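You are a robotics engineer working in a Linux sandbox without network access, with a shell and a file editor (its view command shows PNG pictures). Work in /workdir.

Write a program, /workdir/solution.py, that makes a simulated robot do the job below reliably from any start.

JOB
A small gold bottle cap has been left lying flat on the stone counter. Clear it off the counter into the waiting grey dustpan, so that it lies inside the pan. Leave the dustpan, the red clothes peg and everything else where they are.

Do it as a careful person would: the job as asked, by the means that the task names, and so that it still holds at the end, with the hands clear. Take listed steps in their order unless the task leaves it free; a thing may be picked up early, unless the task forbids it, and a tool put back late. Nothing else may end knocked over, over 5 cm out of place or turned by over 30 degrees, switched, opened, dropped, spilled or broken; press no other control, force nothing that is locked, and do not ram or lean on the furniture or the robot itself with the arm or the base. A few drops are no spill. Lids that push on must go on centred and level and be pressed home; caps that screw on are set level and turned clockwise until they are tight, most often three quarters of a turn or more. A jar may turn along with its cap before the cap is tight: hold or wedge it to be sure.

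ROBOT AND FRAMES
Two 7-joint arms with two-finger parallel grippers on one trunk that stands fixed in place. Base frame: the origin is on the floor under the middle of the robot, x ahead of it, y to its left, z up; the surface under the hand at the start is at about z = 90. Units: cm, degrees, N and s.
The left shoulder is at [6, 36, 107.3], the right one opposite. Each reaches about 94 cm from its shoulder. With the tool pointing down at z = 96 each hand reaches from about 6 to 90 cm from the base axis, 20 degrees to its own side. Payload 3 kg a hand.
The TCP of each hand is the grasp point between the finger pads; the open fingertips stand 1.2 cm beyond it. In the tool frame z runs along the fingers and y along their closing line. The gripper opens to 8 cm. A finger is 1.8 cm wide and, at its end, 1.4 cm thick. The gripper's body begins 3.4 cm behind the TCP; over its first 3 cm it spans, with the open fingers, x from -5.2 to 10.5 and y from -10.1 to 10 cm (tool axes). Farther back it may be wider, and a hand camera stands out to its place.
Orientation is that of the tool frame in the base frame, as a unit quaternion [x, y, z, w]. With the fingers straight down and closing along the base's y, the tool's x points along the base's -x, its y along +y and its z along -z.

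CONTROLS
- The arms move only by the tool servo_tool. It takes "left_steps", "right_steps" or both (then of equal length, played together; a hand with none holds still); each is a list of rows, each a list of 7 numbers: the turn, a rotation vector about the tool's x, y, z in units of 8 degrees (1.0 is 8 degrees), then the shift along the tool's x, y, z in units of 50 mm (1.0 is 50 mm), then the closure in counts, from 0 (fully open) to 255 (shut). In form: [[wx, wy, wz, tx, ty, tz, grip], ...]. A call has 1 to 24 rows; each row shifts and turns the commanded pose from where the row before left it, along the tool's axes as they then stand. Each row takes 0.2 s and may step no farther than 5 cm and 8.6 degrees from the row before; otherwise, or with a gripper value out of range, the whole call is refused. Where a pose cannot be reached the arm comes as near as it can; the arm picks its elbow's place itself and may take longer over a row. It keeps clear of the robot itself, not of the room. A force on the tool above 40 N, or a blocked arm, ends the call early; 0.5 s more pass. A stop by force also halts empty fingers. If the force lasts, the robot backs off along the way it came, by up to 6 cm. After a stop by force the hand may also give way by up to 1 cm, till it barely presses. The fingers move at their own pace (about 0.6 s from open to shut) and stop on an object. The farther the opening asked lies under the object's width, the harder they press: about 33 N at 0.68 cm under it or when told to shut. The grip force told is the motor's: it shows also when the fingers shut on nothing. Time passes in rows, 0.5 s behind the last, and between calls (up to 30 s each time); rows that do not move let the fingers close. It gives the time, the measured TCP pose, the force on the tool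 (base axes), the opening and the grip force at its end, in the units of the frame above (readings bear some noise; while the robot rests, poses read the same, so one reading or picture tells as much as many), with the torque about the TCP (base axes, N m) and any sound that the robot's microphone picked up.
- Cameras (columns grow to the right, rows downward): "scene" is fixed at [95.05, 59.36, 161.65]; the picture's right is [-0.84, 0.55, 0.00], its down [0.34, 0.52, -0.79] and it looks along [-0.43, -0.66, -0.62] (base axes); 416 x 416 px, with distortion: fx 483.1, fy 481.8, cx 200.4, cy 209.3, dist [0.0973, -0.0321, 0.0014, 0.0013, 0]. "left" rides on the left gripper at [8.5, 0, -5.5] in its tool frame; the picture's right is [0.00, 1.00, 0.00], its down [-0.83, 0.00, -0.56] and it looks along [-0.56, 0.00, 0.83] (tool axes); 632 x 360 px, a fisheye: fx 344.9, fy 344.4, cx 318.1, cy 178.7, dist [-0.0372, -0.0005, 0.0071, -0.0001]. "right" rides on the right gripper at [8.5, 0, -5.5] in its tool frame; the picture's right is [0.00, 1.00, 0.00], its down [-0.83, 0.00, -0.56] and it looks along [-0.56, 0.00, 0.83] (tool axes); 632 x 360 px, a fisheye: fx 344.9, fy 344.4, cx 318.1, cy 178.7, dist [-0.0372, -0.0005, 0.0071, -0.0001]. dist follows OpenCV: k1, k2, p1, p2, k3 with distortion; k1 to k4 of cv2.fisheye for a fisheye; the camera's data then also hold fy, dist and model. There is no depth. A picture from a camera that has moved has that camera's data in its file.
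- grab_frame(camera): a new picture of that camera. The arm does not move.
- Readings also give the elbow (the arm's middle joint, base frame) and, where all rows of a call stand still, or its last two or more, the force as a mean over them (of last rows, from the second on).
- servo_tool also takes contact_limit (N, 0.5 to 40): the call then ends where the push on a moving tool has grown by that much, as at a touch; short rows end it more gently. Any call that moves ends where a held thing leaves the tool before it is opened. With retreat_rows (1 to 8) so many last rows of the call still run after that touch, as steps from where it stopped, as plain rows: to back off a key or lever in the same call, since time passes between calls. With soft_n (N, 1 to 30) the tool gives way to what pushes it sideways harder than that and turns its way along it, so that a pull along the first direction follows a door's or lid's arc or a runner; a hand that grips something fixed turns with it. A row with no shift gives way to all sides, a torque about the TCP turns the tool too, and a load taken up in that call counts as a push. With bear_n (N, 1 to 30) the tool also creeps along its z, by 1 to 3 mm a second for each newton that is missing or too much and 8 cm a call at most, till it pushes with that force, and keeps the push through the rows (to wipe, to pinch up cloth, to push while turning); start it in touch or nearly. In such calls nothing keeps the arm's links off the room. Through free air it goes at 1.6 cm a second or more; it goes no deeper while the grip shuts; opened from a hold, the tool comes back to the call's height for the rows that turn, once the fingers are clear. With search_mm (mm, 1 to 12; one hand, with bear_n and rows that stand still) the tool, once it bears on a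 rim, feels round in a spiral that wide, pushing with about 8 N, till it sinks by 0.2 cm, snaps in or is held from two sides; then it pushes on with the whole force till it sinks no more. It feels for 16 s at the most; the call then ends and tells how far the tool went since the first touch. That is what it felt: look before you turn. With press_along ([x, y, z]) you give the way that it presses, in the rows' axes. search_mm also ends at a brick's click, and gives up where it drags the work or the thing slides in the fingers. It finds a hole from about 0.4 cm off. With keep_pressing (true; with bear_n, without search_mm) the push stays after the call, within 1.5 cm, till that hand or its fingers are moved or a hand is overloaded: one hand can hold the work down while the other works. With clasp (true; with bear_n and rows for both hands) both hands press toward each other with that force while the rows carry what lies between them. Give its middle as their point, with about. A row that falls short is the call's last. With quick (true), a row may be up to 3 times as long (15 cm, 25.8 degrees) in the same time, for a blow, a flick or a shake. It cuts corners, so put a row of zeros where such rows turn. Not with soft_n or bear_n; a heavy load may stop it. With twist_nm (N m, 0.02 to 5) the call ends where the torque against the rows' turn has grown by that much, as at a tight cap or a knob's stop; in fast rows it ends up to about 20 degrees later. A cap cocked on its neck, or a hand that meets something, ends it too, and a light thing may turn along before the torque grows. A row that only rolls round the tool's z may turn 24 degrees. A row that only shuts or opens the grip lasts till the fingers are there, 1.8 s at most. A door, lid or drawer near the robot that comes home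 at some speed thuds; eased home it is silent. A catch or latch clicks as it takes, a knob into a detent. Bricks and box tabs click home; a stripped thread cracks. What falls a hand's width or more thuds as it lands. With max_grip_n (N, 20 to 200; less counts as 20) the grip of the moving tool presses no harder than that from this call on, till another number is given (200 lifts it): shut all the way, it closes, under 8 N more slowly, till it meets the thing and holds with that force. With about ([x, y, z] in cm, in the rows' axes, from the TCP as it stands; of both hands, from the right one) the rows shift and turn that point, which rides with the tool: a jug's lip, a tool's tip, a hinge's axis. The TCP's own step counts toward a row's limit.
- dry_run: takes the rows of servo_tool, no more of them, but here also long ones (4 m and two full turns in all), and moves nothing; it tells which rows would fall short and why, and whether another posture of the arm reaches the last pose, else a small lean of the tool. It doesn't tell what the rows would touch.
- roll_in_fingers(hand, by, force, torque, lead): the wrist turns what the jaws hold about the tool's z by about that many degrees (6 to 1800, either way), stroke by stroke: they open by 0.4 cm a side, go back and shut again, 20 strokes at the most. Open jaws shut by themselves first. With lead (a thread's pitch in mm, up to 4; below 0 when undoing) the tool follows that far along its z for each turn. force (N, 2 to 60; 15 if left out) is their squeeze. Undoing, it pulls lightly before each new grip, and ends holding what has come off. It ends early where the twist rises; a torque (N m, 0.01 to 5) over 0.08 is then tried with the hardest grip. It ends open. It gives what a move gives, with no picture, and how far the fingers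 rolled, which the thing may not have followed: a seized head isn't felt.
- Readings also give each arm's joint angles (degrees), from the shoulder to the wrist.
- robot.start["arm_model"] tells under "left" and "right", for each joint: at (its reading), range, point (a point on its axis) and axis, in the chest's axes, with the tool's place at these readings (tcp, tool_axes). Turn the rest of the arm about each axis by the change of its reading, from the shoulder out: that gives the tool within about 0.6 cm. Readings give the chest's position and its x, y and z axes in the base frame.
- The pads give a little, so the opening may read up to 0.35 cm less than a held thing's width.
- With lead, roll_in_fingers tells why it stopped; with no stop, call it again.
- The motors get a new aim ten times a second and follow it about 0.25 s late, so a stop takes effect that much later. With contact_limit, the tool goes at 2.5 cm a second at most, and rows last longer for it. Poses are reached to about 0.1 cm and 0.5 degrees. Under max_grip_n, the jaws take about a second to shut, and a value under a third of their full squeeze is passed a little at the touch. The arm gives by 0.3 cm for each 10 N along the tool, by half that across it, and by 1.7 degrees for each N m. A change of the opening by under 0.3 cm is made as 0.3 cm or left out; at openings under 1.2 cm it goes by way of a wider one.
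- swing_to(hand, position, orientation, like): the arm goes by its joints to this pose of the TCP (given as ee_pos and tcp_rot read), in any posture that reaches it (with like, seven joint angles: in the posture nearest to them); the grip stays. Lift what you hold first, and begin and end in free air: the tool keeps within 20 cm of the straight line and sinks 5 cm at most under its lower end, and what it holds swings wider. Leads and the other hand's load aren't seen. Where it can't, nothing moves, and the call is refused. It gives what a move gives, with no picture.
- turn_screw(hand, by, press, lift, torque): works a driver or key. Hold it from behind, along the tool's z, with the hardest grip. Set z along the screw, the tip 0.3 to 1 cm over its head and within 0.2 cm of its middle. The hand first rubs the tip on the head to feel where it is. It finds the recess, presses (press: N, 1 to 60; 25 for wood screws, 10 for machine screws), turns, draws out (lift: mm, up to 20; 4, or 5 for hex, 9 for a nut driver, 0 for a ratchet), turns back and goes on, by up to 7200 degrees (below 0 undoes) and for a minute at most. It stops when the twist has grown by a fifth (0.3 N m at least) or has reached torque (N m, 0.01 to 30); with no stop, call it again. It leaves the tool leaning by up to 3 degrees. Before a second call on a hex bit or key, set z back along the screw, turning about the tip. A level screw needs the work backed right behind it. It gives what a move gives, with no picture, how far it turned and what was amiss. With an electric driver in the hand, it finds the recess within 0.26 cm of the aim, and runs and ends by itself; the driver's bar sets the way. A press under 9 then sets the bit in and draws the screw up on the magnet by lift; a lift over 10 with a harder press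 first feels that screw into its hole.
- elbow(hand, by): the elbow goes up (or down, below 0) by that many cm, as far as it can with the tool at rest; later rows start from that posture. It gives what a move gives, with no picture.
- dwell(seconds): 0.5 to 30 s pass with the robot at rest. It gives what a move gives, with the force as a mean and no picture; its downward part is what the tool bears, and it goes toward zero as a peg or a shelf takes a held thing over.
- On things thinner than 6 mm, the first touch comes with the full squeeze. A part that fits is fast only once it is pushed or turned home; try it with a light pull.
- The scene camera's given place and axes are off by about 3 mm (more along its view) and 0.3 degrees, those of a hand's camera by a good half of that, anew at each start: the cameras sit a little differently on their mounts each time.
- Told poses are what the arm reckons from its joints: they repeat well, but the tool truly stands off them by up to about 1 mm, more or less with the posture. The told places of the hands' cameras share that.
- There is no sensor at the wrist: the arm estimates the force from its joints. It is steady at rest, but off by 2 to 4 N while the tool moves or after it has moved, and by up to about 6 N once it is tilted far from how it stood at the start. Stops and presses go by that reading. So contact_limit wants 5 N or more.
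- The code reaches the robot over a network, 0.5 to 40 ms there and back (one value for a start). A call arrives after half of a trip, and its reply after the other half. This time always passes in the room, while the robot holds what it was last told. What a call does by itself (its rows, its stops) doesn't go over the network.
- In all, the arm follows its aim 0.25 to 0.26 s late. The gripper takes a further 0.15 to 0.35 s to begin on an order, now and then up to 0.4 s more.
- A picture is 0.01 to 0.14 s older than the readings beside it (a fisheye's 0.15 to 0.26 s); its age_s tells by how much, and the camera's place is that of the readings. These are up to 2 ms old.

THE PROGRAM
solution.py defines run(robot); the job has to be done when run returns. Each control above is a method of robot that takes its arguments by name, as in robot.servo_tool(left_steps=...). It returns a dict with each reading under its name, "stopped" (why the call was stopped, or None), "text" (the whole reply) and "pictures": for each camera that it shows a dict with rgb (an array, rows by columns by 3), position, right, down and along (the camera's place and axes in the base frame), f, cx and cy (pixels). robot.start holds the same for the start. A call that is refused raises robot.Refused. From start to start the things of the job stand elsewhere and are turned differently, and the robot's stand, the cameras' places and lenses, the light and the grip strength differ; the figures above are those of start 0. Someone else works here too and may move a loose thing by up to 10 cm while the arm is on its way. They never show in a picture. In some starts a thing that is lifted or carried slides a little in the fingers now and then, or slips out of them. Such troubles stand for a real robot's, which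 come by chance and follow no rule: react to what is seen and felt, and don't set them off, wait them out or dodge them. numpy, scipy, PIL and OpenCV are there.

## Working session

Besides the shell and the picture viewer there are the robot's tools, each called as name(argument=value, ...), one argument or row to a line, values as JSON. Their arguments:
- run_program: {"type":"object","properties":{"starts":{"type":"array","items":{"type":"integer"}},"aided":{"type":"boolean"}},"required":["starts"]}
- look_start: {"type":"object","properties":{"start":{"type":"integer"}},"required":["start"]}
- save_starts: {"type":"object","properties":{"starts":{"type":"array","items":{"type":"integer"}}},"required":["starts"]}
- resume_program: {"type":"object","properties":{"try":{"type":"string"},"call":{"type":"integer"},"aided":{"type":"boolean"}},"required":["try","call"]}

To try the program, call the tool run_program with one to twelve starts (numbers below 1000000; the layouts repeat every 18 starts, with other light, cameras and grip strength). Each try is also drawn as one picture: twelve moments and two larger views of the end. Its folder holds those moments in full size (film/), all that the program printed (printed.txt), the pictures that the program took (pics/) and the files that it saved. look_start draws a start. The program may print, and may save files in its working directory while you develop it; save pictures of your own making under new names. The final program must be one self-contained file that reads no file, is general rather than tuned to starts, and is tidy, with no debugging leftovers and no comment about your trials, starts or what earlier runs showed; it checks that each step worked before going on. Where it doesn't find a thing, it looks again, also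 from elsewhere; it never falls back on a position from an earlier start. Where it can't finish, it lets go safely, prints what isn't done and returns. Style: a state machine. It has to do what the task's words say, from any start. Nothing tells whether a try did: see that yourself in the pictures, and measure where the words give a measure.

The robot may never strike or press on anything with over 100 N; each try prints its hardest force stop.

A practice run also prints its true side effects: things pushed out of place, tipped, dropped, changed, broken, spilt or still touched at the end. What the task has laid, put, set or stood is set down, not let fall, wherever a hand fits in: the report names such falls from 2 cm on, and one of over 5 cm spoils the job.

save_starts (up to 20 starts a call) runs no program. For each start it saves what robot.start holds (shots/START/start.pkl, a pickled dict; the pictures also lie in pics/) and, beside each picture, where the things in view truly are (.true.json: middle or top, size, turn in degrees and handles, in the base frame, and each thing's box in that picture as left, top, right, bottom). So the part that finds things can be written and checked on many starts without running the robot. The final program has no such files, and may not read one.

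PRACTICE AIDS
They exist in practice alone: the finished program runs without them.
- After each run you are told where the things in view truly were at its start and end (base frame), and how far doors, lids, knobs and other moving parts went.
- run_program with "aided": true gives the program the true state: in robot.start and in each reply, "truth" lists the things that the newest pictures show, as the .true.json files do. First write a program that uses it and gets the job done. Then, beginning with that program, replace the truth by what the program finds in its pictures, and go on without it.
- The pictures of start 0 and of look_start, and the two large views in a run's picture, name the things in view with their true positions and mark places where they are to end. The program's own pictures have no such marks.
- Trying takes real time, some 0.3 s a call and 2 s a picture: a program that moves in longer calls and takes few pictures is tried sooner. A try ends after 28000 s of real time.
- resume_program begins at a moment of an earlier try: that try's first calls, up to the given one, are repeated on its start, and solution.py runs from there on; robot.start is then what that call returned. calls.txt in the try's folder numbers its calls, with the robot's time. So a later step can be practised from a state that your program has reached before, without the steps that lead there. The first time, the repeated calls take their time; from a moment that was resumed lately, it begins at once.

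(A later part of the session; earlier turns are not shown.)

```bash
cd /workdir && cat dev/clean.py
```

```text
"""Picks a gold bottle cap off the counter and sets it down inside a dustpan.

Lengths are in cm, angles in degrees, forces in N; places are in the base frame unless said otherwise.
"""
from collections import namedtuple
from itertools import product

import cv2
import numpy as np
from scipy.ndimage import map_coordinates, maximum_filter
from scipy.spatial.transform import Rotation

COUNTER_Z = 90.0
WORK_AREA = np.array([[12.0, -62.0], [116.0, 62.0]])
MAP_CELL = 0.25

CAP_RADIUS, CAP_HEIGHT = 1.6, 0.6
PEG_HEIGHT = 1.1

# The pan's frame: u runs from the handle to the lip, v across it, heights count from the counter.
PAN_HANDLE_END, PAN_BACK, PAN_KNEE, PAN_LIP, PAN_FRONT = -17.2, -4.1, 1.2, 12.6, 17.1
PAN_HALF_WIDTH = 12.0
PAN_FLOOR, PAN_LIP_TOP, PAN_WALL_TOP, PAN_HANDLE_TOP = 0.4, 0.6, 5.2, 6.4
PAN_MIDDLE = (PAN_BACK + PAN_LIP) / 2

# The arm and the gripper. A box is (lowest x, highest x, half span in y, farthest z) in the tool frame.
SIDES = {"left": 1, "right": -1}
SHOULDER = np.array([6.0, 36.0, 107.3])
WRIST_BACK, WRIST_ASIDE = 20.7, 8.8
WRIST_RANGE = (22.0, 70.3)
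TWIST_RANGE = (-100, 190)
FULL_OPENING, OPENING, GRIP_FORCE = 8.0, 4.8, 25
FINGER_TIP, FINGER_HALF_WIDTH = 1.2, 0.9
TOOL_BOXES = ((-5.2, 10.5, 10.1, -3.4),
              (-1.2, 1.2, OPENING / 2 + 3.5, -0.5),
              (-FINGER_HALF_WIDTH, FINGER_HALF_WIDTH, OPENING / 2 + 1.4, FINGER_TIP))
TOUCH_FORCE, TOUCH_GAP = 6, 0.1

# Heights of the TCP. At TRAVEL_Z the wrist passes under the wall cupboard; at CARRY_Z the cap clears the pan.
TRAVEL_Z = COUNTER_Z + 23
AIM_Z = COUNTER_Z + 14
CARRY_Z = COUNTER_Z + PAN_HANDLE_TOP + 3.2
APPROACH = 3.0

# Places (x, y, yaw) for the left hand; the right hand's are their mirror images.
PARKING = (30, 45, 0)
LOOKOUTS = ((34, 10, 0), (54, 14, 0), (36, 8, -90), (68, 14, -20), (60, 8, -150), (44, 30, -60))

MAX_STEPS = 70
MAX_GRASPS = 8


# ---------------------------------------------------------------- cameras

def project(pic, points):
    """The pixels of points; NaN where the camera does not look."""
    offset = np.asarray(points, float) - pic["position"]
    x, y, z = (offset @ np.asarray(pic[axis]) for axis in ("right", "down", "along"))
    k = pic["dist"]
    radius = np.hypot(x, y) + 1e-9
    angle = np.arctan2(radius, z)
    if pic["model"] == "fisheye":
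        a2 = angle ** 2
        scale = angle * (1 + a2 * (k[0] + a2 * (k[1] + a2 * (k[2] + a2 * k[3])))) / radius
        a, b, in_front = x * scale, y * scale, angle < 1.3
    else:
        x, y = x / np.maximum(z, 1e-3), y / np.maximum(z, 1e-3)
        r2 = x * x + y * y
        scale = 1 + r2 * (k[0] + r2 * (k[1] + r2 * k[4]))
        a = x * scale + 2 * k[2] * x * y + k[3] * (r2 + 2 * x * x)
        b = y * scale + k[2] * (r2 + 2 * y * y) + 2 * k[3] * x * y
        in_front = angle < 0.85
    pixels = np.stack([pic["f"] * a + pic["cx"], pic["fy"] * b + pic["cy"]], -1)
    return np.where(in_front[..., None], pixels, np.nan)


def back_project(pic, pixels, z):
    """The x and y at which the pixels' rays meet the level z; NaN for rays that miss it."""
    pixels = np.asarray(pixels, float).reshape(-1, 1, 2)
    matrix = np.array([[pic["f"], 0, pic["cx"]], [0, pic["fy"], pic["cy"]], [0, 0, 1]], float)
    undistort = cv2.fisheye.undistortPoints if pic["model"] == "fisheye" else cv2.undistortPoints
    flat = undistort(pixels, matrix, np.asarray(pic["dist"], float)).reshape(-1, 2)
    rays = flat @ np.array([pic["right"], pic["down"]]) + pic["along"]
    fall = np.where(rays[:, 2:] < -0.05, rays[:, 2:], np.nan)
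    return pic["position"][:2] + rays[:, :2] * (z - pic["position"][2]) / fall


def colour_masks(pic):
    """The picture's golden pixels and its coloured pixels, with the stone taken as grey."""
    rgb = cv2.GaussianBlur(pic["rgb"].astype(np.float32), (0, 0), 0.7) + 4
    pixels = rgb.reshape(-1, 3)
    rgb /= np.median(pixels / pixels.mean(1, keepdims=True), axis=0)
    r, g, b = np.moveaxis(rgb, -1, 0)
    golden = ((np.minimum(r, g) - b) / np.maximum(r, g) > 0.17) & (g > 0.62 * r)
    return golden, np.ptp(rgb, axis=2) / rgb.max(2) > 0.25


def outline_mask(pic, points):
    """The pixels that the convex hull of the points covers."""
    pixels = project(pic, points)
    mask = np.zeros(pic["rgb"].shape[:2], np.uint8)
    cv2.fillConvexPoly(mask, cv2.convexHull(pixels[np.isfinite(pixels[:, 0])].astype(np.int32)), 1)
    return mask > 0


# ---------------------------------------------------------------- seeing the cap

Sighting = namedtuple("Sighting", "xy misfit")


def find_caps(pic, surface_z=COUNTER_Z):
    """Lone golden discs of the cap's size that lie on something grey, the likeliest first."""
    golden, coloured = colour_masks(pic)
    size = np.array(golden.shape[::-1])
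    level = surface_z + CAP_HEIGHT / 2
    turn = np.linspace(0, 2 * np.pi, 32, endpoint=False)
    circle = np.stack([np.cos(turn), np.sin(turn), 0 * turn], -1)
    found = []
    for contour in cv2.findContours(golden.astype(np.uint8), cv2.RETR_EXTERNAL, cv2.CHAIN_APPROX_NONE)[0]:
        hull = cv2.convexHull(contour).reshape(-1, 2)
        if cv2.contourArea(hull) < 10 or hull.min() < 1 or (hull >= size - 1).any():
            continue
        outline = back_project(pic, hull, level).astype(np.float32)
        if not ((outline > WORK_AREA[0]) & (outline < WORK_AREA[1])).all():
            continue
        m = cv2.moments(outline)
        xy = np.array([m["m10"], m["m01"]]) / m["m00"]
        spread = np.array([[m["mu20"], m["mu11"]], [m["mu11"], m["mu02"]]]) / m["m00"]
        short, long = 2 * np.sqrt(np.abs(np.linalg.eigvalsh(spread)))
        if not (0.6 < short / CAP_RADIUS < 1.35 and 0.7 < long / CAP_RADIUS < 1.7 and long < 1.9 * short):
            continue
        ring = project(pic, np.vstack([[*xy, level] + circle * (long + gap) for gap in (1, 2, 3)]))
        columns, rows = ring[((ring >= 0) & (ring < size)).all(1)].astype(int).T
        if len(rows) > 30 and golden[rows, columns].mean() < 0.08 and coloured[rows, columns].mean() < 0.35:
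            found.append(Sighting(xy, abs(short / CAP_RADIUS - 1) + (1 - short / long)))
    return sorted(found, key=lambda sighting: sighting.misfit)


def neighbours(pic, cap):
    """Points on top of coloured things, such as the peg, that lie round the cap."""
    pixels = np.argwhere(colour_masks(pic)[1][::2, ::2])[:, ::-1] * 2
    if not len(pixels):
        return np.empty((0, 3))
    xy = back_project(pic, pixels, COUNTER_Z + PEG_HEIGHT / 2)
    distance = np.linalg.norm(xy - cap, axis=1)
    xy = np.unique(np.round(xy[(distance > CAP_RADIUS + 0.7) & (distance < 12)] * 3) / 3, axis=0)
    return np.column_stack([xy, np.full(len(xy), COUNTER_Z + PEG_HEIGHT)])


# ---------------------------------------------------------------- seeing the pan

def side_wall_top(u):
    return np.interp(u, [PAN_KNEE, PAN_FRONT], [PAN_WALL_TOP, 0.2])


class Pan(namedtuple("Pan", "x y yaw")):
    """Where the dustpan stands."""

    def to_base(self, local):
        return Rotation.from_euler("z", self.yaw, degrees=True).apply(local) + [self.x, self.y, COUNTER_Z]

    def to_local(self, points):
        offset = np.asarray(points, float) - [self.x, self.y, COUNTER_Z]
        return Rotation.from_euler("z", -self.yaw, degrees=True).apply(offset)

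    def middle(self):
        return self.to_base([PAN_MIDDLE, 0, PAN_FLOOR])

    def holds(self, xy):
        """Whether a cap at xy lies wholly on the pan's floor."""
        u, v, _ = self.to_local([*xy, COUNTER_Z])
        return PAN_BACK < u < PAN_LIP - CAP_RADIUS and abs(v) < PAN_HALF_WIDTH

    def surface_z(self, xy):
        """The height of what lies under xy: the pan's floor, its lip or the counter."""
        u, v, _ = self.to_local([*xy, COUNTER_Z])
        heights = [PAN_FLOOR, PAN_FLOOR, PAN_LIP_TOP, 0.1]
        height = np.interp(u, [PAN_BACK, PAN_LIP - CAP_RADIUS, PAN_LIP, PAN_FRONT], heights, left=0, right=0)
        return COUNTER_Z + height * (abs(v) < PAN_HALF_WIDTH)

    def crest(self):
        """Points along the tops of the walls and of the handle."""
        w = PAN_HALF_WIDTH
        points = [(u, v, side_wall_top(u)) for u in np.linspace(PAN_BACK, PAN_FRONT, 22) for v in (-w, w)]
        points += [(u, v, PAN_WALL_TOP) for u in (PAN_BACK, PAN_BACK + 1.4) for v in np.linspace(-w, w, 25)]
        points += [(u, v, PAN_HANDLE_TOP) for u in np.linspace(PAN_HANDLE_END, PAN_BACK, 14) for v in (-1.3, 1.3)]
        return self.to_base(points)


class TopView:
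    """A picture's log brightness, laid out on the counter as seen from above; NaN where nothing is seen."""

    def __init__(self, pic):
        self.eye = np.asarray(pic["position"], float)
        x, y = np.meshgrid(*(np.arange(low, high, MAP_CELL) for low, high in WORK_AREA.T), indexing="ij")
        pixels = np.nan_to_num(project(pic, np.stack([x, y, 0 * x + COUNTER_Z], -1)), nan=-9).astype(np.float32)
        grey = np.log(cv2.GaussianBlur(pic["rgb"].mean(2).astype(np.float32), (0, 0), 0.7) + 8)
        if "hidden" in pic:
            grey[pic["hidden"]] = np.nan
        shade = cv2.remap(grey, pixels[..., 0], pixels[..., 1], cv2.INTER_LINEAR, borderValue=np.nan)
        self.shade = cv2.GaussianBlur(shade, (5, 5), 0.8)

    def flatten(self, points):
        """Where points above the counter appear on it."""
        stretch = (self.eye[2] - COUNTER_Z) / (self.eye[2] - points[..., 2:])
        return self.eye[:2] + (points[..., :2] - self.eye[:2]) * stretch

    def sample(self, xy):
        cells = np.moveaxis((xy - WORK_AREA[0]) / MAP_CELL, -1, 0)
        return map_coordinates(self.shade, cells, order=1, cval=np.nan)


def lip_guesses(view):
    """Pans whose lip would be a dark bar of the lip's size that shows in the view, both ways round."""
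    shade = view.shade[::2, ::2]
    side = int(np.hypot(*shade.shape))
    middle = (np.array(shade.shape) - 1) / 2
    peaks = []
    for yaw in range(0, 180, 4):
        c, s = np.cos(np.radians(yaw)), np.sin(np.radians(yaw))
        axes = np.array([[c, -s], [s, c]])
        origin = middle - axes @ [side / 2, side / 2]
        warp = np.column_stack([axes[::-1, ::-1], origin[::-1]])
        turned = cv2.warpAffine(shade, warp, (side, side), flags=cv2.WARP_INVERSE_MAP | cv2.INTER_NEAREST,
                                borderValue=np.nan)
        ahead = np.roll(turned, -6, 0) - np.roll(turned, -3, 0)
        behind = np.roll(turned, 6, 0) - np.roll(turned, 3, 0)
        bar = np.nan_to_num(np.clip(np.minimum(ahead, behind) / 0.4, -0.5, 1))
        beyond = cv2.blur(bar, (7, 3))
        score = cv2.blur(bar, (45, 3)) - 0.2 * (np.roll(beyond, 29, 1) + np.roll(beyond, -29, 1))
        for at in np.argwhere((score > 0.3) & (score == maximum_filter(score, 15))):
            peaks.append((score[tuple(at)], WORK_AREA[0] + 2 * MAP_CELL * (origin + axes @ at), yaw))
    kept = []
    for _, xy, yaw in sorted(peaks, key=lambda peak: -peak[0]):
        if len(kept) < 12 and all(np.linalg.norm(xy - other) > 4 for other, _ in kept):
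            kept.append((xy, yaw))
    reach = (PAN_LIP + PAN_FRONT) / 2
    return [Pan(xy[0] - reach * np.cos(np.radians(a)), xy[1] - reach * np.sin(np.radians(a)), a)
            for xy, yaw in kept for a in (yaw, yaw - 180)]


def floor_is_smooth(view, pan):
    """Whether the pan's floor shows plain plastic rather than speckled stone."""
    u, v = np.meshgrid(np.arange(2, 11.6, 0.5), np.arange(-8, 8.1, 0.5), indexing="ij")
    points = pan.to_base(np.column_stack([u.ravel(), v.ravel(), np.full(u.size, PAN_FLOOR)]))
    shade = view.sample(view.flatten(points)).reshape(u.shape)
    grain = np.abs(shade[4:] + shade[:-4] - 2 * shade[2:-2])
    grain = grain[np.isfinite(grain)]
    return grain.size > 100 and np.median(grain) < 0.03


Edges = namedtuple("Edges", "points normals lengths names")


def pan_edges(view, pan):
    """Points, in the pan's frame, on the lip's edges and on the side rims that stand against the stone.

    Each has the direction toward its brighter side, the length that it stands for and the name of its edge.
    """
    eye_v = pan.to_local(view.eye)[1]
    w = PAN_HALF_WIDTH
    lines = [("front", (PAN_FRONT, -w, 0.1), (PAN_FRONT, w, 0.1)),
             ("inner", (PAN_LIP, w - 1.5, PAN_LIP_TOP), (PAN_LIP, 1.5 - w, PAN_LIP_TOP))]
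    for side in (1, -1):
        v = side * w
        lip_end = (PAN_LIP, v, side_wall_top(PAN_LIP) if side * eye_v > w else PAN_LIP_TOP)
        flank = [("end", (PAN_FRONT, v, 0.2), lip_end)]
        if side * eye_v < w + 5:
            knee = (PAN_KNEE, v, PAN_WALL_TOP)
            flank += [("side", (PAN_LIP, v, side_wall_top(PAN_LIP)), knee),
                      ("side", knee, (PAN_BACK, v, PAN_WALL_TOP))]
        lines += [(name, *ends[::side]) for name, *ends in flank]
    rows = []
    for name, start, end in lines:
        along = np.diff(view.flatten(pan.to_base([start, end])), axis=0)[0]
        normal = np.array([along[1], -along[0]]) / np.linalg.norm(along)
        length = np.linalg.norm(np.subtract(end, start))
        count = int(length / (0.3 if name == "end" else 0.7))
        rows += [(point, normal, length / count, name) for point in np.linspace(start, end, 2 * count + 1)[1::2]]
    return Edges(*map(np.array, zip(*rows)))


def edge_steps(view, pans, edges, gap):
    """The step in brightness across each edge point, for each row (x, y, yaw) of pans."""
    c, s = np.cos(np.radians(pans[:, 2:])), np.sin(np.radians(pans[:, 2:]))
    u, v, h = edges.points.T
    points = np.stack([pans[:, :1] + c * u - s * v, pans[:, 1:2] + s * u + c * v, 0 * c + COUNTER_Z + h], -1)
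    xy = view.flatten(points)
    return view.sample(xy + gap * edges.normals) - view.sample(xy - gap * edges.normals)


def fit_pan(view, pan):
    """Slides and turns the pan's model onto the edges near a guess."""
    grid = np.array(list(product(range(-4, 5), repeat=3)))
    for step, gap in ((0.8, 0.8), (0.5, 0.6), (0.2, 0.4), (0.07, 0.3)):
        lip = pan.to_base([PAN_LIP, 0, 0])[:2] + grid[:, :2] * step
        yaw = pan.yaw + grid[:, 2] * step * 2.5
        pans = np.column_stack([lip[:, 0] - PAN_LIP * np.cos(np.radians(yaw)),
                                lip[:, 1] - PAN_LIP * np.sin(np.radians(yaw)), yaw])
        scores = np.nansum(np.tanh(edge_steps(view, pans, pan_edges(view, pan), gap) / 0.5), axis=1)
        pan = Pan(*pans[np.argmax(scores - 1e-3 * np.abs(grid).sum(1))])
    return pan


def pan_support(view, pan, needs_front):
    """How strongly the edges bear the pan out; 0 if they deny it or do not pin it down."""
    edges = pan_edges(view, pan)
    steps = edge_steps(view, np.array([pan]), edges, 0.4)[0]
    clear_step = np.where(edges.names == "side", 0.15, 0.35)
    agreement = np.nan_to_num(np.clip(steps / clear_step, -1, 1))
    seen, agreed = ({name: (share * edges.lengths)[edges.names == name].sum() for name in set(edges.names) | {"side"}}
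                    for share in (np.isfinite(steps), agreement))
    lip_fits = all(agreed[name] > 0.75 * seen[name] - 1 for name in ("front", "inner"))
< truncated lines 315-478 >
        corners = [self.pose(), *poses]
        path = [Pose(*row) for a, b in zip(corners, corners[1:]) for row in np.linspace(a, b, 5)[1:]]
        reply = self.robot.dry_run(**{self.side + "_steps": self.rows_through(path)})
        return "fall short" not in reply["text"]

    def move(self, goal, step=4.0):
        """Goes to a pose in a straight line, by at most step a row, easing in and out."""
        start, change = np.array(self.pose()), np.subtract(goal, self.pose())
        strides = max(np.linalg.norm(change[:3]) / step, np.linalg.norm(change[3:]) / 7.5, 1)
        calls = int(np.ceil(strides / 22))
        count = int(np.ceil(strides / calls)) + 2
        pace = np.minimum(np.minimum(np.arange(count) + 1, count - np.arange(count)), 3)
        for call in range(calls):
            shares = (call + np.cumsum(pace) / pace.sum()) / calls
            stop = self.servo(self.rows_through([Pose(*(start + share * change)) for share in shares]))
            if stop:
                raise Stopped(stop)
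        miss = np.subtract(goal, self.pose())
        if np.linalg.norm(miss[:3]) > 0.6 or np.linalg.norm(miss[3:]) > 3:
            raise Stopped(f"the {self.side} hand fell short")

    def move_to_height(self, z, step=3.0):
        if abs(self.position()[2] - z) > 0.5:
            self.move(self.pose().at(z), step)

    def vertical_rows(self, distance, count):
        shift = self.rotation().inv().apply([0, 0, distance / count]) / 5
        return [[0, 0, 0, *shift.tolist(), self.grip]] * count

    def feel_down(self, expected_z):
        """Sinks gently until something is touched; gives how far above expected_z, or None without a touch."""
        last = np.inf
        for _ in range(4):
            depth = self.position()[2] - expected_z + 0.8
            count = int(np.clip(np.ceil(depth / 0.18), 1, 24))
            if not self.servo(self.vertical_rows(-depth, count), contact_limit=TOUCH_FORCE):
                return None
            early = self.position()[2] - expected_z
            if early < 0.25 or last - early < 0.1:
                break
            last = early
        return early

    def ease_off(self):
        self.servo(self.vertical_rows(TOUCH_GAP, 1))

    def set_opening(self, opening):
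        self.grip = self.counts(opening)
        self.servo([[0, 0, 0, 0, 0, 0, self.grip]] * 2, max_grip_n=GRIP_FORCE)

    def with_fingers_marked(self, pic):
        """This hand's picture, with a mask of what the fingers and a held cap hide."""
        profile = ((-0.2, 1.4), (1.6, 1.4), (-0.2, -3.0), (3.6, -1.2), (3.6, -3.0))
        solids = [[(x, sign * (self.opening() / 2 + y), z) for x in (-1.1, 1.1) for y, z in profile]
                  for sign in (-1, 1)]
        if self.holds_cap():
            solids.append(list(product((-1.9, 1.9), (-1.7, 1.7), (0.4, 1.6))))
        masks = [outline_mask(pic, self.position() + self.rotation().apply(solid)) for solid in solids]
        return {**pic, "hidden": np.any(masks, axis=0)}

    def look(self):
        return self.with_fingers_marked(self.robot.grab_frame(camera=self.side)["pictures"][self.side])

    def station(self, x, y, yaw):
        """The pose at a place that is given for the left hand."""
        return Pose(x, SIDES[self.side] * y, TRAVEL_Z, SIDES[self.side] * yaw, 0)

    def travel(self, goal):
        """Rises clear of the things on the counter, then goes to a pose above them."""
        if self.position()[2] < CARRY_Z - 0.5:
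            self.move_to_height(CARRY_Z)
        self.move(goal, step=3.0 if self.holds_cap() else 4.0)

    def park(self):
        parking = self.station(*PARKING)
        if np.linalg.norm(self.position() - parking.position()) > 2:
            self.travel(parking)

    def viewpoint(self, xy, back):
        """A pose from which the camera looks outward onto a place that lies about back ahead of the TCP."""
        yaw = bearing(self.side, xy)
        distance = np.clip(np.linalg.norm(xy[:2] - shoulder(self.side)[:2]) - back, 36, 72)
        x, y = shoulder(self.side)[:2] + distance * np.array([np.cos(np.radians(yaw)), np.sin(np.radians(yaw))])
        return Pose(x, y, TRAVEL_Z, yaw, 0)


# ---------------------------------------------------------------- the job

class Job:
    """The state machine: each state is a method that returns the next state, or None at the end."""

    def __init__(self, robot):
        self.robot = robot
        self.hands = {side: Hand(robot, side) for side in SIDES}
        self.hand = self.hands["right"]
        self.cap = self.pan = self.grasping = self.placing = None
        self.pan_just_found = False
        self.vacated = []
        self.grasps = 0
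        self.done = False
        self.trouble = "it took too many tries"

    def run(self):
        state = self.begin
        for _ in range(MAX_STEPS):
            try:
                state = state()
            except (Stopped, self.robot.Refused) as stop:
                print(f"{state.__name__} was cut short: {stop}")
                state = self.recover
            if state is None:
                break
        if self.done:
            print("Done: the cap lies in the dustpan.")
        else:
            self.give_up()

    def give_up(self):
        try:
            if self.hand.holds_cap():
                self.put_back()
            self.hand.move_to_height(TRAVEL_Z)
        except (Stopped, self.robot.Refused) as stop:
            print(f"The hand could not be cleared away: {stop}")
        print(f"Not done: the cap was not seen to lie in the dustpan, because {self.trouble}.")

    # ---- helpers

    def use(self, side):
        """Makes one hand the working hand and parks the other."""
        for hand in self.hands.values():
            if hand.side != side:
                hand.park()
        self.hand = self.hands[side]

    def scene_picture(self):
        return self.robot.grab_frame(camera="scene")["pictures"]["scene"]

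    def spot_cap(self, *pics):
        """Takes the cap's place from the first picture that shows it.

        At a place where a close look found no cap, only a hand camera's clear sighting counts.
        """
        for pic in pics:
            for sighting in find_caps(pic):
                doubted = any(np.linalg.norm(sighting.xy - xy) < 3 for xy in self.vacated)
                if not doubted or (sighting.misfit < 0.25 and "hidden" in pic):
                    self.cap = sighting.xy
                    return True
        return False

    def spot_pan(self, *pics):
        """Takes the pan's place from the first picture that shows it."""
        for pic in pics:
            fit = find_pan(pic, self.pan)
            if fit:
                self.pan = fit.pan
                return True
        return False

    def cap_still_there(self):
        """Whether the cap lies where the fingers are about to take it."""
        sightings = find_caps(self.hand.look(), self.pan.surface_z(self.cap))
        return any(np.linalg.norm(sighting.xy - self.cap) < 0.9 for sighting in sightings)

    def tour(self, sides):
        """Gives pictures from one lookout after another, the first a step back from where the hand is."""
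        lookouts = [(self.hand.side, self.hand.viewpoint(self.hand.position(), back=12))]
        lookouts += [(side, self.hands[side].station(*place)) for side in sides for place in LOOKOUTS]
        for side, lookout in lookouts:
            self.use(side)
            if self.hand.can_follow(lookout):
                self.hand.travel(lookout)
                yield self.hand.look(), self.scene_picture()

    def first_feasible(self, plans):
        """The first of the plans that the working hand can follow."""
        return next((plan for plan in plans[:30] if self.hand.can_follow(plan.hover, plan.pose)), None)

    def set_cap_down(self, pose):
        """Lowers the cap to a pose and lets go once it touches; False if the touch came far too high or never."""
        self.hand.move(pose.at(pose.z + APPROACH), step=1.5)
        early = self.hand.feel_down(pose.z + TOUCH_GAP)
        landed = early is not None and early < 1.8
        if landed:
            self.hand.ease_off()
            self.hand.set_opening(OPENING)
        self.hand.move_to_height(CARRY_Z, step=2.0)
        return landed

    # ---- states

    def begin(self):
        """Takes in the first pictures and brings both hands down to where they can move freely."""
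        pics = self.robot.start["pictures"]
        pics = [pics["scene"]] + [hand.with_fingers_marked(pics[side]) for side, hand in self.hands.items()]
        found = [self.spot_cap(*pics), self.spot_pan(*pics)]
        for hand in self.hands.values():
            hand.move_to_height(TRAVEL_Z)
        return self.choose_hand if all(found) else self.search

    def search(self):
        """Looks for the cap and the pan afresh: from here, then from one lookout after another."""
        self.hand.move_to_height(TRAVEL_Z)
        pics = self.hand.look(), self.scene_picture()
        cap_seen, pan_seen = self.spot_cap(*pics), self.spot_pan(*pics)
        lookouts = self.tour(sorted(SIDES, key=lambda side: side != self.hand.side))
        while not (cap_seen and pan_seen):
            pics = next(lookouts, None)
            if pics is None:
                self.trouble = f"the {'dustpan' if cap_seen else 'cap'} was not found"
                return None
            cap_seen, pan_seen = self.spot_cap(*pics) or cap_seen, self.spot_pan(*pics) or pan_seen
        return self.check if self.pan.holds(self.cap) else self.choose_hand

    def choose_hand(self):
        """Picks the hand that reaches both the cap and the pan more easily."""
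        options = []
        for side in SIDES:
            grasps = plan_grasps(side, self.cap, self.pan.surface_z(self.cap), self.pan.crest())
            placings = plan_placings(side, self.pan)
            if grasps and placings:
                options.append((grasps[0].cost + placings[0].cost + (side != self.hand.side), side, grasps, placings))
        for _, side, grasps, placings in sorted(options, key=lambda option: option[0]):
            self.use(side)
            self.placing = self.first_feasible(placings)
            if self.placing and self.first_feasible(grasps):
                return self.aim
        self.trouble = "neither hand can both take the cap and reach into the dustpan"
        return None

    def aim(self):
        """Looks at the cap and what lies round it from close by, and plans the grasp."""
        hand, expected = self.hand, self.cap
        hand.travel(hand.viewpoint(expected, back=0).at(AIM_Z))
        pic = hand.look()
        if not self.spot_cap(pic):
            self.vacated.append(expected)
            return self.search
        if not self.spot_pan(pic):
            self.spot_pan(self.scene_picture())
        if self.pan.holds(self.cap):
            return self.check
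        if np.linalg.norm(self.cap - expected) > 3:
            return self.choose_hand
        obstacles = np.vstack([self.pan.crest(), neighbours(pic, self.cap)])
        grasps = plan_grasps(hand.side, self.cap, self.pan.surface_z(self.cap), obstacles, self.placing.pose.yaw)
        self.grasping = self.first_feasible(grasps)
        if self.grasping is None:
            self.trouble = "there is no room for the fingers round the cap"
            return None
        return self.grasp

    def grasp(self):
        """Comes down round the cap, feels for the surface, shuts the fingers and lifts."""
        hand, pose = self.hand, self.grasping.pose
        self.grasps += 1
        if self.grasps > MAX_GRASPS:
            self.trouble = "the fingers could not take it or keep hold of it"
            return None
        hand.grip = hand.counts(OPENING)
        hand.move(self.grasping.hover)
        hand.move(pose.at(pose.z + APPROACH), step=2.0)
        if not self.cap_still_there():
            return self.aim
        early = hand.feel_down(pose.z)
        if early is None or early > 0.5 or not self.cap_still_there():
            return self.aim
        hand.ease_off()
        hand.set_opening(0)
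        if not hand.holds_cap():
            hand.set_opening(OPENING)
            return self.aim
        hand.move_to_height(CARRY_Z, step=1.5)
        return self.carry

    def carry(self):
        """Brings the cap over the pan and makes sure that the pan is there."""
        hand, expected = self.hand, self.pan
        trusted, self.pan_just_found = self.pan_just_found, False
        if not hand.holds_cap():
            return self.recover
        self.placing = self.first_feasible(plan_placings(hand.side, self.pan, hand.pose().yaw))
        if self.placing is None:
            self.trouble = "the dustpan is out of reach"
            return self.put_back
        hand.travel(self.placing.hover)
        if not self.spot_pan(hand.look()) and not trusted:
            return self.find_pan_again
        shift = np.linalg.norm(self.pan.crest() - expected.crest(), axis=1).mean()
        self.pan_just_found = shift > 0.7
        return self.carry if self.pan_just_found else self.place

    def find_pan_again(self):
        """Looks for the pan from higher up, with the cap in hand."""
        hand = self.hand
        hand.travel(hand.viewpoint(self.pan.middle(), back=8))
        self.pan_just_found = (self.spot_pan(hand.look(), self.scene_picture())
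                               or any(self.spot_pan(*pics) for pics in self.tour([hand.side])))
        if self.pan_just_found:
            return self.carry
        self.trouble = "the dustpan was not found"
        return None

    def place(self):
        """Sets the cap down on the pan's floor."""
        if not self.hand.holds_cap():
            return self.recover
        return self.check if self.set_cap_down(self.placing.pose) else self.carry

    def check(self):
        """Draws the hand back and sees whether the cap lies in the pan."""
        self.hand.travel(self.hand.viewpoint(self.pan.middle(), back=8))
        pic = self.hand.look()
        if not (self.spot_cap(pic) and self.spot_pan(pic)):
            pics = pic, self.scene_picture()
            if not (self.spot_cap(*pics) and self.spot_pan(*pics)):
                return self.search
        self.done = self.pan.holds(self.cap)
        return None if self.done else self.choose_hand

    def put_back(self):
        """Sets the cap down where it was taken from."""
        self.hand.travel(self.grasping.hover)
        return self.search if self.set_cap_down(self.grasping.pose) else None

    def recover(self):
        """After a slip or a stop: goes on if the cap is still held, else opens the hand and looks for it."""
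        hand = self.hand
        hand.readings = self.robot.dwell(seconds=1.0)
        if hand.holds_cap():
            hand.move_to_height(CARRY_Z)
            return self.carry
        hand.set_opening(OPENING)
        return self.search


def run(robot):
    Job(robot).run()
```

```bash
cd /workdir && cat dev/trace.txt; ls runs; ls runs/006_start0 runs/006_start0/*/ | head -80; head -80 runs/006_start0/printed.txt
```

```text
# ---- development trace
def _trace():
    np.set_printoptions(precision=2, suppress=True)
    def wrap(name):
        f = getattr(Job, name)
        def g(self):
            n = f(self)
            h = self.hand
            print(f"[{h.readings['time']:.1f}] {name} -> {n.__name__ if n else None} {h.side} at={np.array(h.pose())} o={h.opening()} cap={self.cap} pan={np.array(self.pan) if self.pan else None}")
            return n
        g.__name__ = name
        setattr(Job, name, g)
    for n in "begin search choose_hand aim grasp carry find_pan_again place check put_back recover".split():
        wrap(n)
    fd = Hand.feel_down
    def feel(self, z):
        e = fd(self, z); print("    touch early", e if e is None else round(e, 2)); return e
    Hand.feel_down = feel
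    sv = Hand.servo
    last = {}
    def servo(self, rows, **k):
        r = sv(self, rows, **k)
        for t in self.readings.get("truth") or []:
            if t["name"] in ("crown cap", "dustpan", "clothes peg"):
                c = np.array(t["centre"])
                if t["name"] in last and np.linalg.norm(c - last[t["name"]]) > .5 and not (t["name"] == "crown cap" and self.holds_cap()):
                    print("    TRUTH", self.readings["time"], t["name"], last[t["name"]], "->", c)
                last[t["name"]] = c
        if r and "changed by as much" not in r: print("    stop:", r, self.position(), self.opening())
        return r
    Hand.servo = servo
_trace()
002_start1
006_start0
006_start2
006_start3
006_start4
006_start5
006_start6
runs/006_start0:
calls.txt
film
film.png
pics
printed.txt
solution.py

runs/006_start0/film/:
00_0s.png
01_16s.png
02_34s.png
03_51s.png
04_64s.png
05_83s.png
06_99s.png
07_120s.png
08_141s.png
09_155s.png
10_189s.png
11_205s.png

runs/006_start0/pics/:
000_left.json
000_left.png
000_right.json
000_right.png
000_scene.json
000_scene.png
008_left.json
008_left.png
009_scene.json
009_scene.png
014_left.json
014_left.png
016_left.json
016_left.png
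025_left.json
025_left.png
026_scene.json
026_scene.png
030_left.json
030_left.png
031_scene.json
031_scene.png
036_left.json
036_left.png
038_left.json
038_left.png
047_left.json
047_left.png
048_scene.json
048_scene.png
052_left.json
052_left.png
053_scene.json
053_scene.png
058_left.json
058_left.png
060_left.json
060_left.png
069_left.json
069_left.png
070_scene.json
070_scene.png
074_left.json
074_left.png
075_scene.json
075_scene.png
080_left.json
080_left.png
082_left.json
082_left.png
091_left.json
091_left.png
092_scene.json
092_scene.png
096_left.json
096_left.png
097_scene.json
[4.0] begin -> choose_hand right at=[ 54.09 -17.67 112.95   0.    -0.  ] o=7.99 cap=[ 38.68 -11.62] pan=[70.28 14.26  6.08]
[2.3] choose_hand -> aim left at=[ 31.4   11.85 113.     0.    -0.11] o=7.99 cap=[ 38.68 -11.62] pan=[70.28 14.26  6.08]
[9.9] aim -> grasp left at=[ 38.7  -11.67 103.98 -55.54  -0.15] o=7.99 cap=[ 38.9  -12.08] pan=[70.33 14.32  5.23]
    touch early 0.04
    stop: stopped in row 3 (left hand): the held thing left the tool; the commanded pose is now the measured one [ 38.93 -12.06  93.07] 1.67
grasp was cut short: stopped in row 3 (left hand): the held thing left the tool; the commanded pose is now the measured one
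[27.0] recover -> search left at=[  38.93  -12.07   93.1  -174.5     0.35] o=4.81 cap=[ 38.9  -12.08] pan=[70.33 14.32  5.23]
[29.3] search -> choose_hand left at=[  38.87  -12.06  113.   -174.5     0.35] o=4.81 cap=[ 38.91 -12.02] pan=[70.33 14.32  5.23]
[29.3] choose_hand -> aim left at=[  38.87  -12.06  113.   -174.5     0.35] o=4.81 cap=[ 38.91 -12.02] pan=[70.33 14.32  5.23]
[34.2] aim -> grasp left at=[ 38.94 -12.03 104.03 -55.54  -0.1 ] o=4.81 cap=[ 38.89 -12.39] pan=[70.33 14.32  5.23]
    touch early 0.05
    stop: stopped in row 3 (left hand): the held thing left the tool; the commanded pose is now the measured one [ 38.85 -12.4   92.99] 1.65
grasp was cut short: stopped in row 3 (left hand): the held thing left the tool; the commanded pose is now the measured one
[51.2] recover -> search left at=[  38.87  -12.38   92.96 -174.84   -0.01] o=4.78 cap=[ 38.89 -12.39] pan=[70.33 14.32  5.23]
[53.5] search -> choose_hand left at=[  38.84  -12.41  113.05 -174.84   -0.01] o=4.78 cap=[ 38.94 -12.33] pan=[70.33 14.32  5.23]
[53.5] choose_hand -> aim left at=[  38.84  -12.41  113.05 -174.84   -0.01] o=4.78 cap=[ 38.94 -12.33] pan=[70.33 14.32  5.23]
[58.2] aim -> grasp left at=[ 38.97 -12.33 103.89 -55.54   0.11] o=4.78 cap=[ 38.88 -12.67] pan=[70.33 14.32  5.23]
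    touch early 0.05
    stop: stopped in row 3 (left hand): the held thing left the tool; the commanded pose is now the measured one [ 38.9  -12.64  93.38] 0.92
grasp was cut short: stopped in row 3 (left hand): the held thing left the tool; the commanded pose is now the measured one
[75.2] recover -> search left at=[  38.91  -12.65   93.38 -174.84    0.1 ] o=4.81 cap=[ 38.88 -12.67] pan=[70.33 14.32  5.23]
[77.5] search -> choose_hand left at=[  38.89  -12.58  112.94 -174.96   -0.01] o=4.81 cap=[ 38.87 -12.58] pan=[70.33 14.32  5.23]
[77.5] choose_hand -> aim left at=[  38.89  -12.58  112.94 -174.96   -0.01] o=4.81 cap=[ 38.87 -12.58] pan=[70.33 14.32  5.23]
[82.3] aim -> grasp left at=[ 38.91 -12.63 103.94 -55.79   0.1 ] o=4.81 cap=[ 38.9  -12.84] pan=[70.33 14.32  5.23]
    touch early 0.04
    stop: stopped in row 3 (left hand): the held thing left the tool; the commanded pose is now the measured one [ 38.79 -12.84  93.43] 2.35
grasp was cut short: stopped in row 3 (left hand): the held thing left the tool; the commanded pose is now the measured one
[99.2] recover -> search left at=[  38.84  -12.84   93.4  -175.07   -0.23] o=4.83 cap=[ 38.9  -12.84] pan=[70.33 14.32  5.23]
[101.6] search -> choose_hand left at=[  38.74  -12.82  113.06 -175.07   -0.23] o=4.83 cap=[ 38.88 -12.7 ] pan=[70.33 14.32  5.23]
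[101.6] choose_hand -> aim left at=[  38.74  -12.82  113.06 -175.07   -0.23] o=4.83 cap=[ 38.88 -12.7 ] pan=[70.33 14.32  5.23]
[106.3] aim -> grasp left at=[ 38.97 -12.72 103.9  -55.95  -0.01] o=4.83 cap=[ 39.09 -13.  ] pan=[70.33 14.32  5.23]
    touch early 0.06
    stop: stopped in row 3 (left hand): the held thing left the tool; the commanded pose is now the measured one [ 39.07 -13.03  93.32] 1.11
grasp was cut short: stopped in row 3 (left hand): the held thing left the tool; the commanded pose is now the measured one
[123.6] recover -> search left at=[  39.09  -13.05   93.34 -174.96   -0.23] o=4.75 cap=[ 39.09 -13.  ] pan=[70.33 14.32  5.23]
[125.9] search -> choose_hand left at=[  39.01  -13.05  112.99 -175.07   -0.23] o=4.75 cap=[ 38.99 -12.96] pan=[70.33 14.32  5.23]
[125.9] choose_hand -> aim left at=[  39.01  -13.05  112.99 -175.07   -0.23] o=4.75 cap=[ 38.99 -12.96] pan=[70.33 14.32  5.23]
[130.6] aim -> grasp left at=[ 39.02 -12.97 104.05 -56.05  -0.3 ] o=4.75 cap=[ 38.99 -13.27] pan=[70.33 14.32  5.23]
    touch early 0.03
    stop: stopped in row 3 (left hand): the held thing left the tool; the commanded pose is now the measured one [ 39.04 -13.24  93.41] 1.0
grasp was cut short: stopped in row 3 (left hand): the held thing left the tool; the commanded pose is now the measured one
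[147.7] recover -> search left at=[  39.04  -13.23   93.39 -175.3    -0.11] o=4.86 cap=[ 38.99 -13.27] pan=[70.33 14.32  5.23]
[150.0] search -> choose_hand left at=[  39.08  -13.26  113.02 -175.3    -0.11] o=4.86 cap=[ 38.97 -13.14] pan=[70.33 14.32  5.23]
[150.0] choose_hand -> aim left at=[  39.08  -13.26  113.02 -175.3    -0.11] o=4.86 cap=[ 38.97 -13.14] pan=[70.33 14.32  5.23]
[154.7] aim -> grasp left at=[ 38.98 -13.09 104.01 -56.31  -0.11] o=4.86 cap=[ 38.96 -13.47] pan=[70.33 14.32  5.23]
    touch early 0.04
    stop: stopped in row 3 (left hand): the held thing left the tool; the commanded pose is now the measured one [ 38.96 -13.48  93.02] 1.11
grasp was cut short: stopped in row 3 (left hand): the held thing left the tool; the commanded pose is now the measured one
[171.3] recover -> search left at=[  38.99  -13.5    93.03 -174.84   -0.23] o=4.81 cap=[ 38.96 -13.47] pan=[70.33 14.32  5.23]
[173.6] search -> choose_hand left at=[  38.92  -13.45  112.93 -174.84   -0.11] o=4.81 cap=[ 39.04 -13.44] pan=[70.33 14.32  5.23]
[173.6] choose_hand -> aim left at=[  38.92  -13.45  112.93 -174.84   -0.11] o=4.81 cap=[ 39.04 -13.44] pan=[70.33 14.32  5.23]
[178.3] aim -> grasp left at=[ 39.13 -13.5  104.02 -56.05  -0.  ] o=4.81 cap=[ 39.05 -13.78] pan=[70.33 14.32  5.23]
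    touch early 0.02
    stop: stopped in row 3 (left hand): the held thing left the tool; the commanded pose is now the measured one [ 39.04 -13.74  93.  ] 1.22
grasp was cut short: stopped in row 3 (left hand): the held thing left the tool; the commanded pose is now the measured one
[195.4] recover -> search left at=[  39.03  -13.73   93.   -175.64    0.34] o=4.83 cap=[ 39.05 -13.78] pan=[70.33 14.32  5.23]
[197.7] search -> choose_hand left at=[  39.06  -13.73  113.01 -175.64    0.34] o=4.83 cap=[ 39.07 -13.73] pan=[70.33 14.32  5.23]
[197.7] choose_hand -> aim left at=[  39.06  -13.73  113.01 -175.64    0.34] o=4.83 cap=[ 39.07 -13.73] pan=[70.33 14.32  5.23]
[202.4] aim -> grasp left at=[ 39.11 -13.8  103.98 -56.46  -0.15] o=4.83 cap=[ 39.07 -14.08] pan=[70.33 14.32  5.23]
[202.4] grasp -> None left at=[ 39.11 -13.8  103.98 -56.46  -0.15] o=4.83 cap=[ 39.07 -14.08] pan=[70.33 14.32  5.23]
Not done: the cap was not seen to lie in the dustpan, because the fingers could not take it or keep hold of it.
```

```bash
cd /workdir && sed -n 312,482p dev/clean.py
```

```text
                    for share in (np.isfinite(steps), agreement))
    lip_fits = all(agreed[name] > 0.75 * seen[name] - 1 for name in ("front", "inner"))
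    pinned_along = agreed["inner"] > 9 and (agreed["front"] > 9 or not needs_front)
    pinned_across = agreed["end"] > max(2.5, 0.5 * seen["end"]) or agreed["side"] > max(10, 0.6 * seen["side"])
    if lip_fits and pinned_along and pinned_across and floor_is_smooth(view, pan):
        return max(np.nansum(np.tanh(steps / 0.5) * edges.lengths), 0)
    return 0


PanFit = namedtuple("PanFit", "pan support")


def find_pan(pic, last_seen=None):
    """The pan in a picture, or None. Less of its lip has to show where it was last seen than elsewhere."""
    view = TopView(pic)
    if last_seen is not None:
        pan = fit_pan(view, last_seen)
        support = pan_support(view, pan, needs_front=False)
        if support and np.linalg.norm(pan.middle() - last_seen.middle()) < 2:
            return PanFit(pan, support)
    pans = [fit_pan(view, guess) for guess in lip_guesses(view) if floor_is_smooth(view, guess)]
    fits = [PanFit(pan, pan_support(view, pan, needs_front=True)) for pan in pans]
    return max((fit for fit in fits if fit.support), key=lambda fit: fit.support, default=None)


# ---------------------------------------------------------------- planning

class Pose(namedtuple("Pose", "x y z yaw lean")):
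    """A pose of the TCP. At yaw 0 the camera looks along +x; lean tips the fingers the way that it looks."""

    def position(self):
        return np.array(self[:3], float)

    def rotation(self):
        return Rotation.from_euler("ZY", [self.yaw, 180 - self.lean], degrees=True)

    def at(self, z):
        return self._replace(z=z)


Plan = namedtuple("Plan", "pose hover cost")


def shoulder(side):
    return SHOULDER * [1, SIDES[side], 1]


def bearing(side, xy):
    """The direction from a shoulder to a place."""
    dx, dy = np.subtract(xy[:2], shoulder(side)[:2])
    return np.degrees(np.arctan2(dy, dx))


def wrist_distance(side, tcps, fingers):
    """How far from its shoulder the wrist is, with the TCP at tcps and the fingers pointing as given."""
    offset = tcps - WRIST_BACK * fingers - shoulder(side)
    along = offset @ fingers
    across = np.linalg.norm(offset - along[:, None] * fingers, axis=1)
    return np.hypot(along, across - WRIST_ASIDE)


def clearance(tcps, rotation, obstacles):
    """The least distance between the gripper and the obstacle points, for each place of the TCP."""
    x, y, z = np.moveaxis(rotation.inv().apply(obstacles) - rotation.inv().apply(tcps)[:, None], -1, 0)
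    gaps = []
    for low, high, span, end in TOOL_BOXES:
        excess = np.array([np.maximum(low - x, x - high), np.abs(y) - span, z - end])
        gaps.append((np.linalg.norm(np.maximum(excess, 0), axis=0) + np.minimum(excess.max(0), 0)).min(1))
    return np.min(gaps, axis=0)


def plan_poses(side, spots, spot_costs, obstacles, leans, half_width, favoured_yaw, hover_shift):
    """Poses that set the fingertips on one of the spots, in reach and clear of obstacles, the best first.

    Each is approached from a hover at CARRY_Z that lies hover_shift aside.
    """
    heading = bearing(side, spots.mean(0))
    favoured_yaw = heading if favoured_yaw is None else favoured_yaw
    plans = []
    for twist, lean in product(range(TWIST_RANGE[0], TWIST_RANGE[1] + 1, 3), leans):
        yaw = heading - SIDES[side] * twist
        rotation = Pose(0, 0, 0, yaw, lean).rotation()
        fingers = rotation.apply([0, 0, 1])
        tcps = spots - FINGER_TIP * fingers + [0, 0, half_width * abs(np.sin(np.radians(lean)))]
        hovers = (tcps + hover_shift) * [1, 1, 0] + [0, 0, CARRY_Z]
        low, high = wrist_distance(side, tcps, fingers), wrist_distance(side, hovers, fingers)
        usable = np.flatnonzero((low > WRIST_RANGE[0]) & (np.maximum(low, high) < WRIST_RANGE[1]))
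        if not len(usable):
            continue
        gap = clearance(tcps[usable], rotation, obstacles)
        strain = np.maximum(low - WRIST_RANGE[1] + 4, 0) + np.maximum(WRIST_RANGE[0] + 6 - low, 0)
        costs = (spot_costs + 0.3 * strain)[usable] + 4 * np.maximum(1.8 - gap, 0) + 0.3 * np.maximum(4 - gap, 0)
        costs = np.where(gap > 0.25, costs + 0.3 * abs(lean) + 0.006 * abs(yaw - favoured_yaw), np.inf)
        if np.isfinite(costs.min()):
            best = usable[np.argmin(costs)]
            plans.append(Plan(Pose(*tcps[best], yaw, lean), Pose(*hovers[best], yaw, lean), costs.min()))
    return sorted(plans, key=lambda plan: plan.cost)


def plan_grasps(side, cap, surface_z, obstacles, favoured_yaw=None):
    spots = np.array([[*cap, surface_z]])
    return plan_poses(side, spots, np.zeros(1), obstacles, (0, -12, 12), FINGER_HALF_WIDTH, favoured_yaw, np.zeros(3))


def plan_placings(side, pan, favoured_yaw=None):
    """Ways to set the cap down near the middle of the pan's floor, from a hover that has the lip in view."""
    local = np.array([(PAN_MIDDLE + du, v, PAN_FLOOR) for du in range(-4, 6) for v in range(-8, 9)])
    off_middle = np.hypot(local[:, 0] - PAN_MIDDLE, 0.7 * local[:, 1])
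    toward_lip = pan.to_base([3, 0, 0]) - pan.to_base([0, 0, 0])
    return plan_poses(side, pan.to_base(local), 0.7 * off_middle, pan.crest(), (0, -12, 12, -24), CAP_RADIUS,
                      favoured_yaw, toward_lip)


# ---------------------------------------------------------------- the hands

class Stopped(Exception):
    """A move did not end where it should."""


class Hand:
    """One arm with its gripper and its camera."""

    def __init__(self, robot, side):
        self.robot, self.side = robot, side
        self.readings = robot.start
        self.grip = self.counts(self.opening())

    @staticmethod
    def counts(opening):
        return int(np.clip(round(255 * (1 - opening / FULL_OPENING)), 0, 255))

    def opening(self):
        return self.readings[self.side + "_opening"]

    def position(self):
        return np.array(self.readings[self.side + "_ee_pos"], float)

    def rotation(self):
        return Rotation.from_quat(self.readings[self.side + "_tcp_rot"])

    def pose(self):
        """The measured pose, with the yaw counted the way round that the wrist can turn."""
        axes, position = self.rotation().as_matrix(), self.position()
        yaw = np.degrees(np.arctan2(-axes[0, 1], axes[1, 1]))
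        middle = bearing(self.side, position) - SIDES[self.side] * np.mean(TWIST_RANGE)
        lean = np.degrees(np.arctan2(-axes[2, 0], -axes[2, 2]))
        return Pose(*position, middle + (yaw - middle + 180) % 360 - 180, lean)

    def holds_cap(self):
        return self.grip == 255 and abs(self.opening() - 2 * CAP_RADIUS) < 0.9

    def servo(self, rows, **options):
        self.readings = self.robot.servo_tool(**{self.side + "_steps": rows}, **options)
        return self.readings["stopped"]

    def rows_through(self, poses):
        position, rotation, rows = self.position(), self.rotation(), []
        for pose in poses:
            turn = (rotation.inv() * pose.rotation()).as_rotvec(degrees=True) / 8
            shift = rotation.inv().apply(pose.position() - position) / 5
            rows.append([*turn.tolist(), *shift.tolist(), self.grip])
            position, rotation = pose.position(), pose.rotation()
        return rows

    def can_follow(self, *poses):
        """Whether the arm can go through the poses in straight lines."""
        corners = [self.pose(), *poses]
        path = [Pose(*row) for a, b in zip(corners, corners[1:]) for row in np.linspace(a, b, 5)[1:]]
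        reply = self.robot.dry_run(**{self.side + "_steps": self.rows_through(path)})
        return "fall short" not in reply["text"]
```

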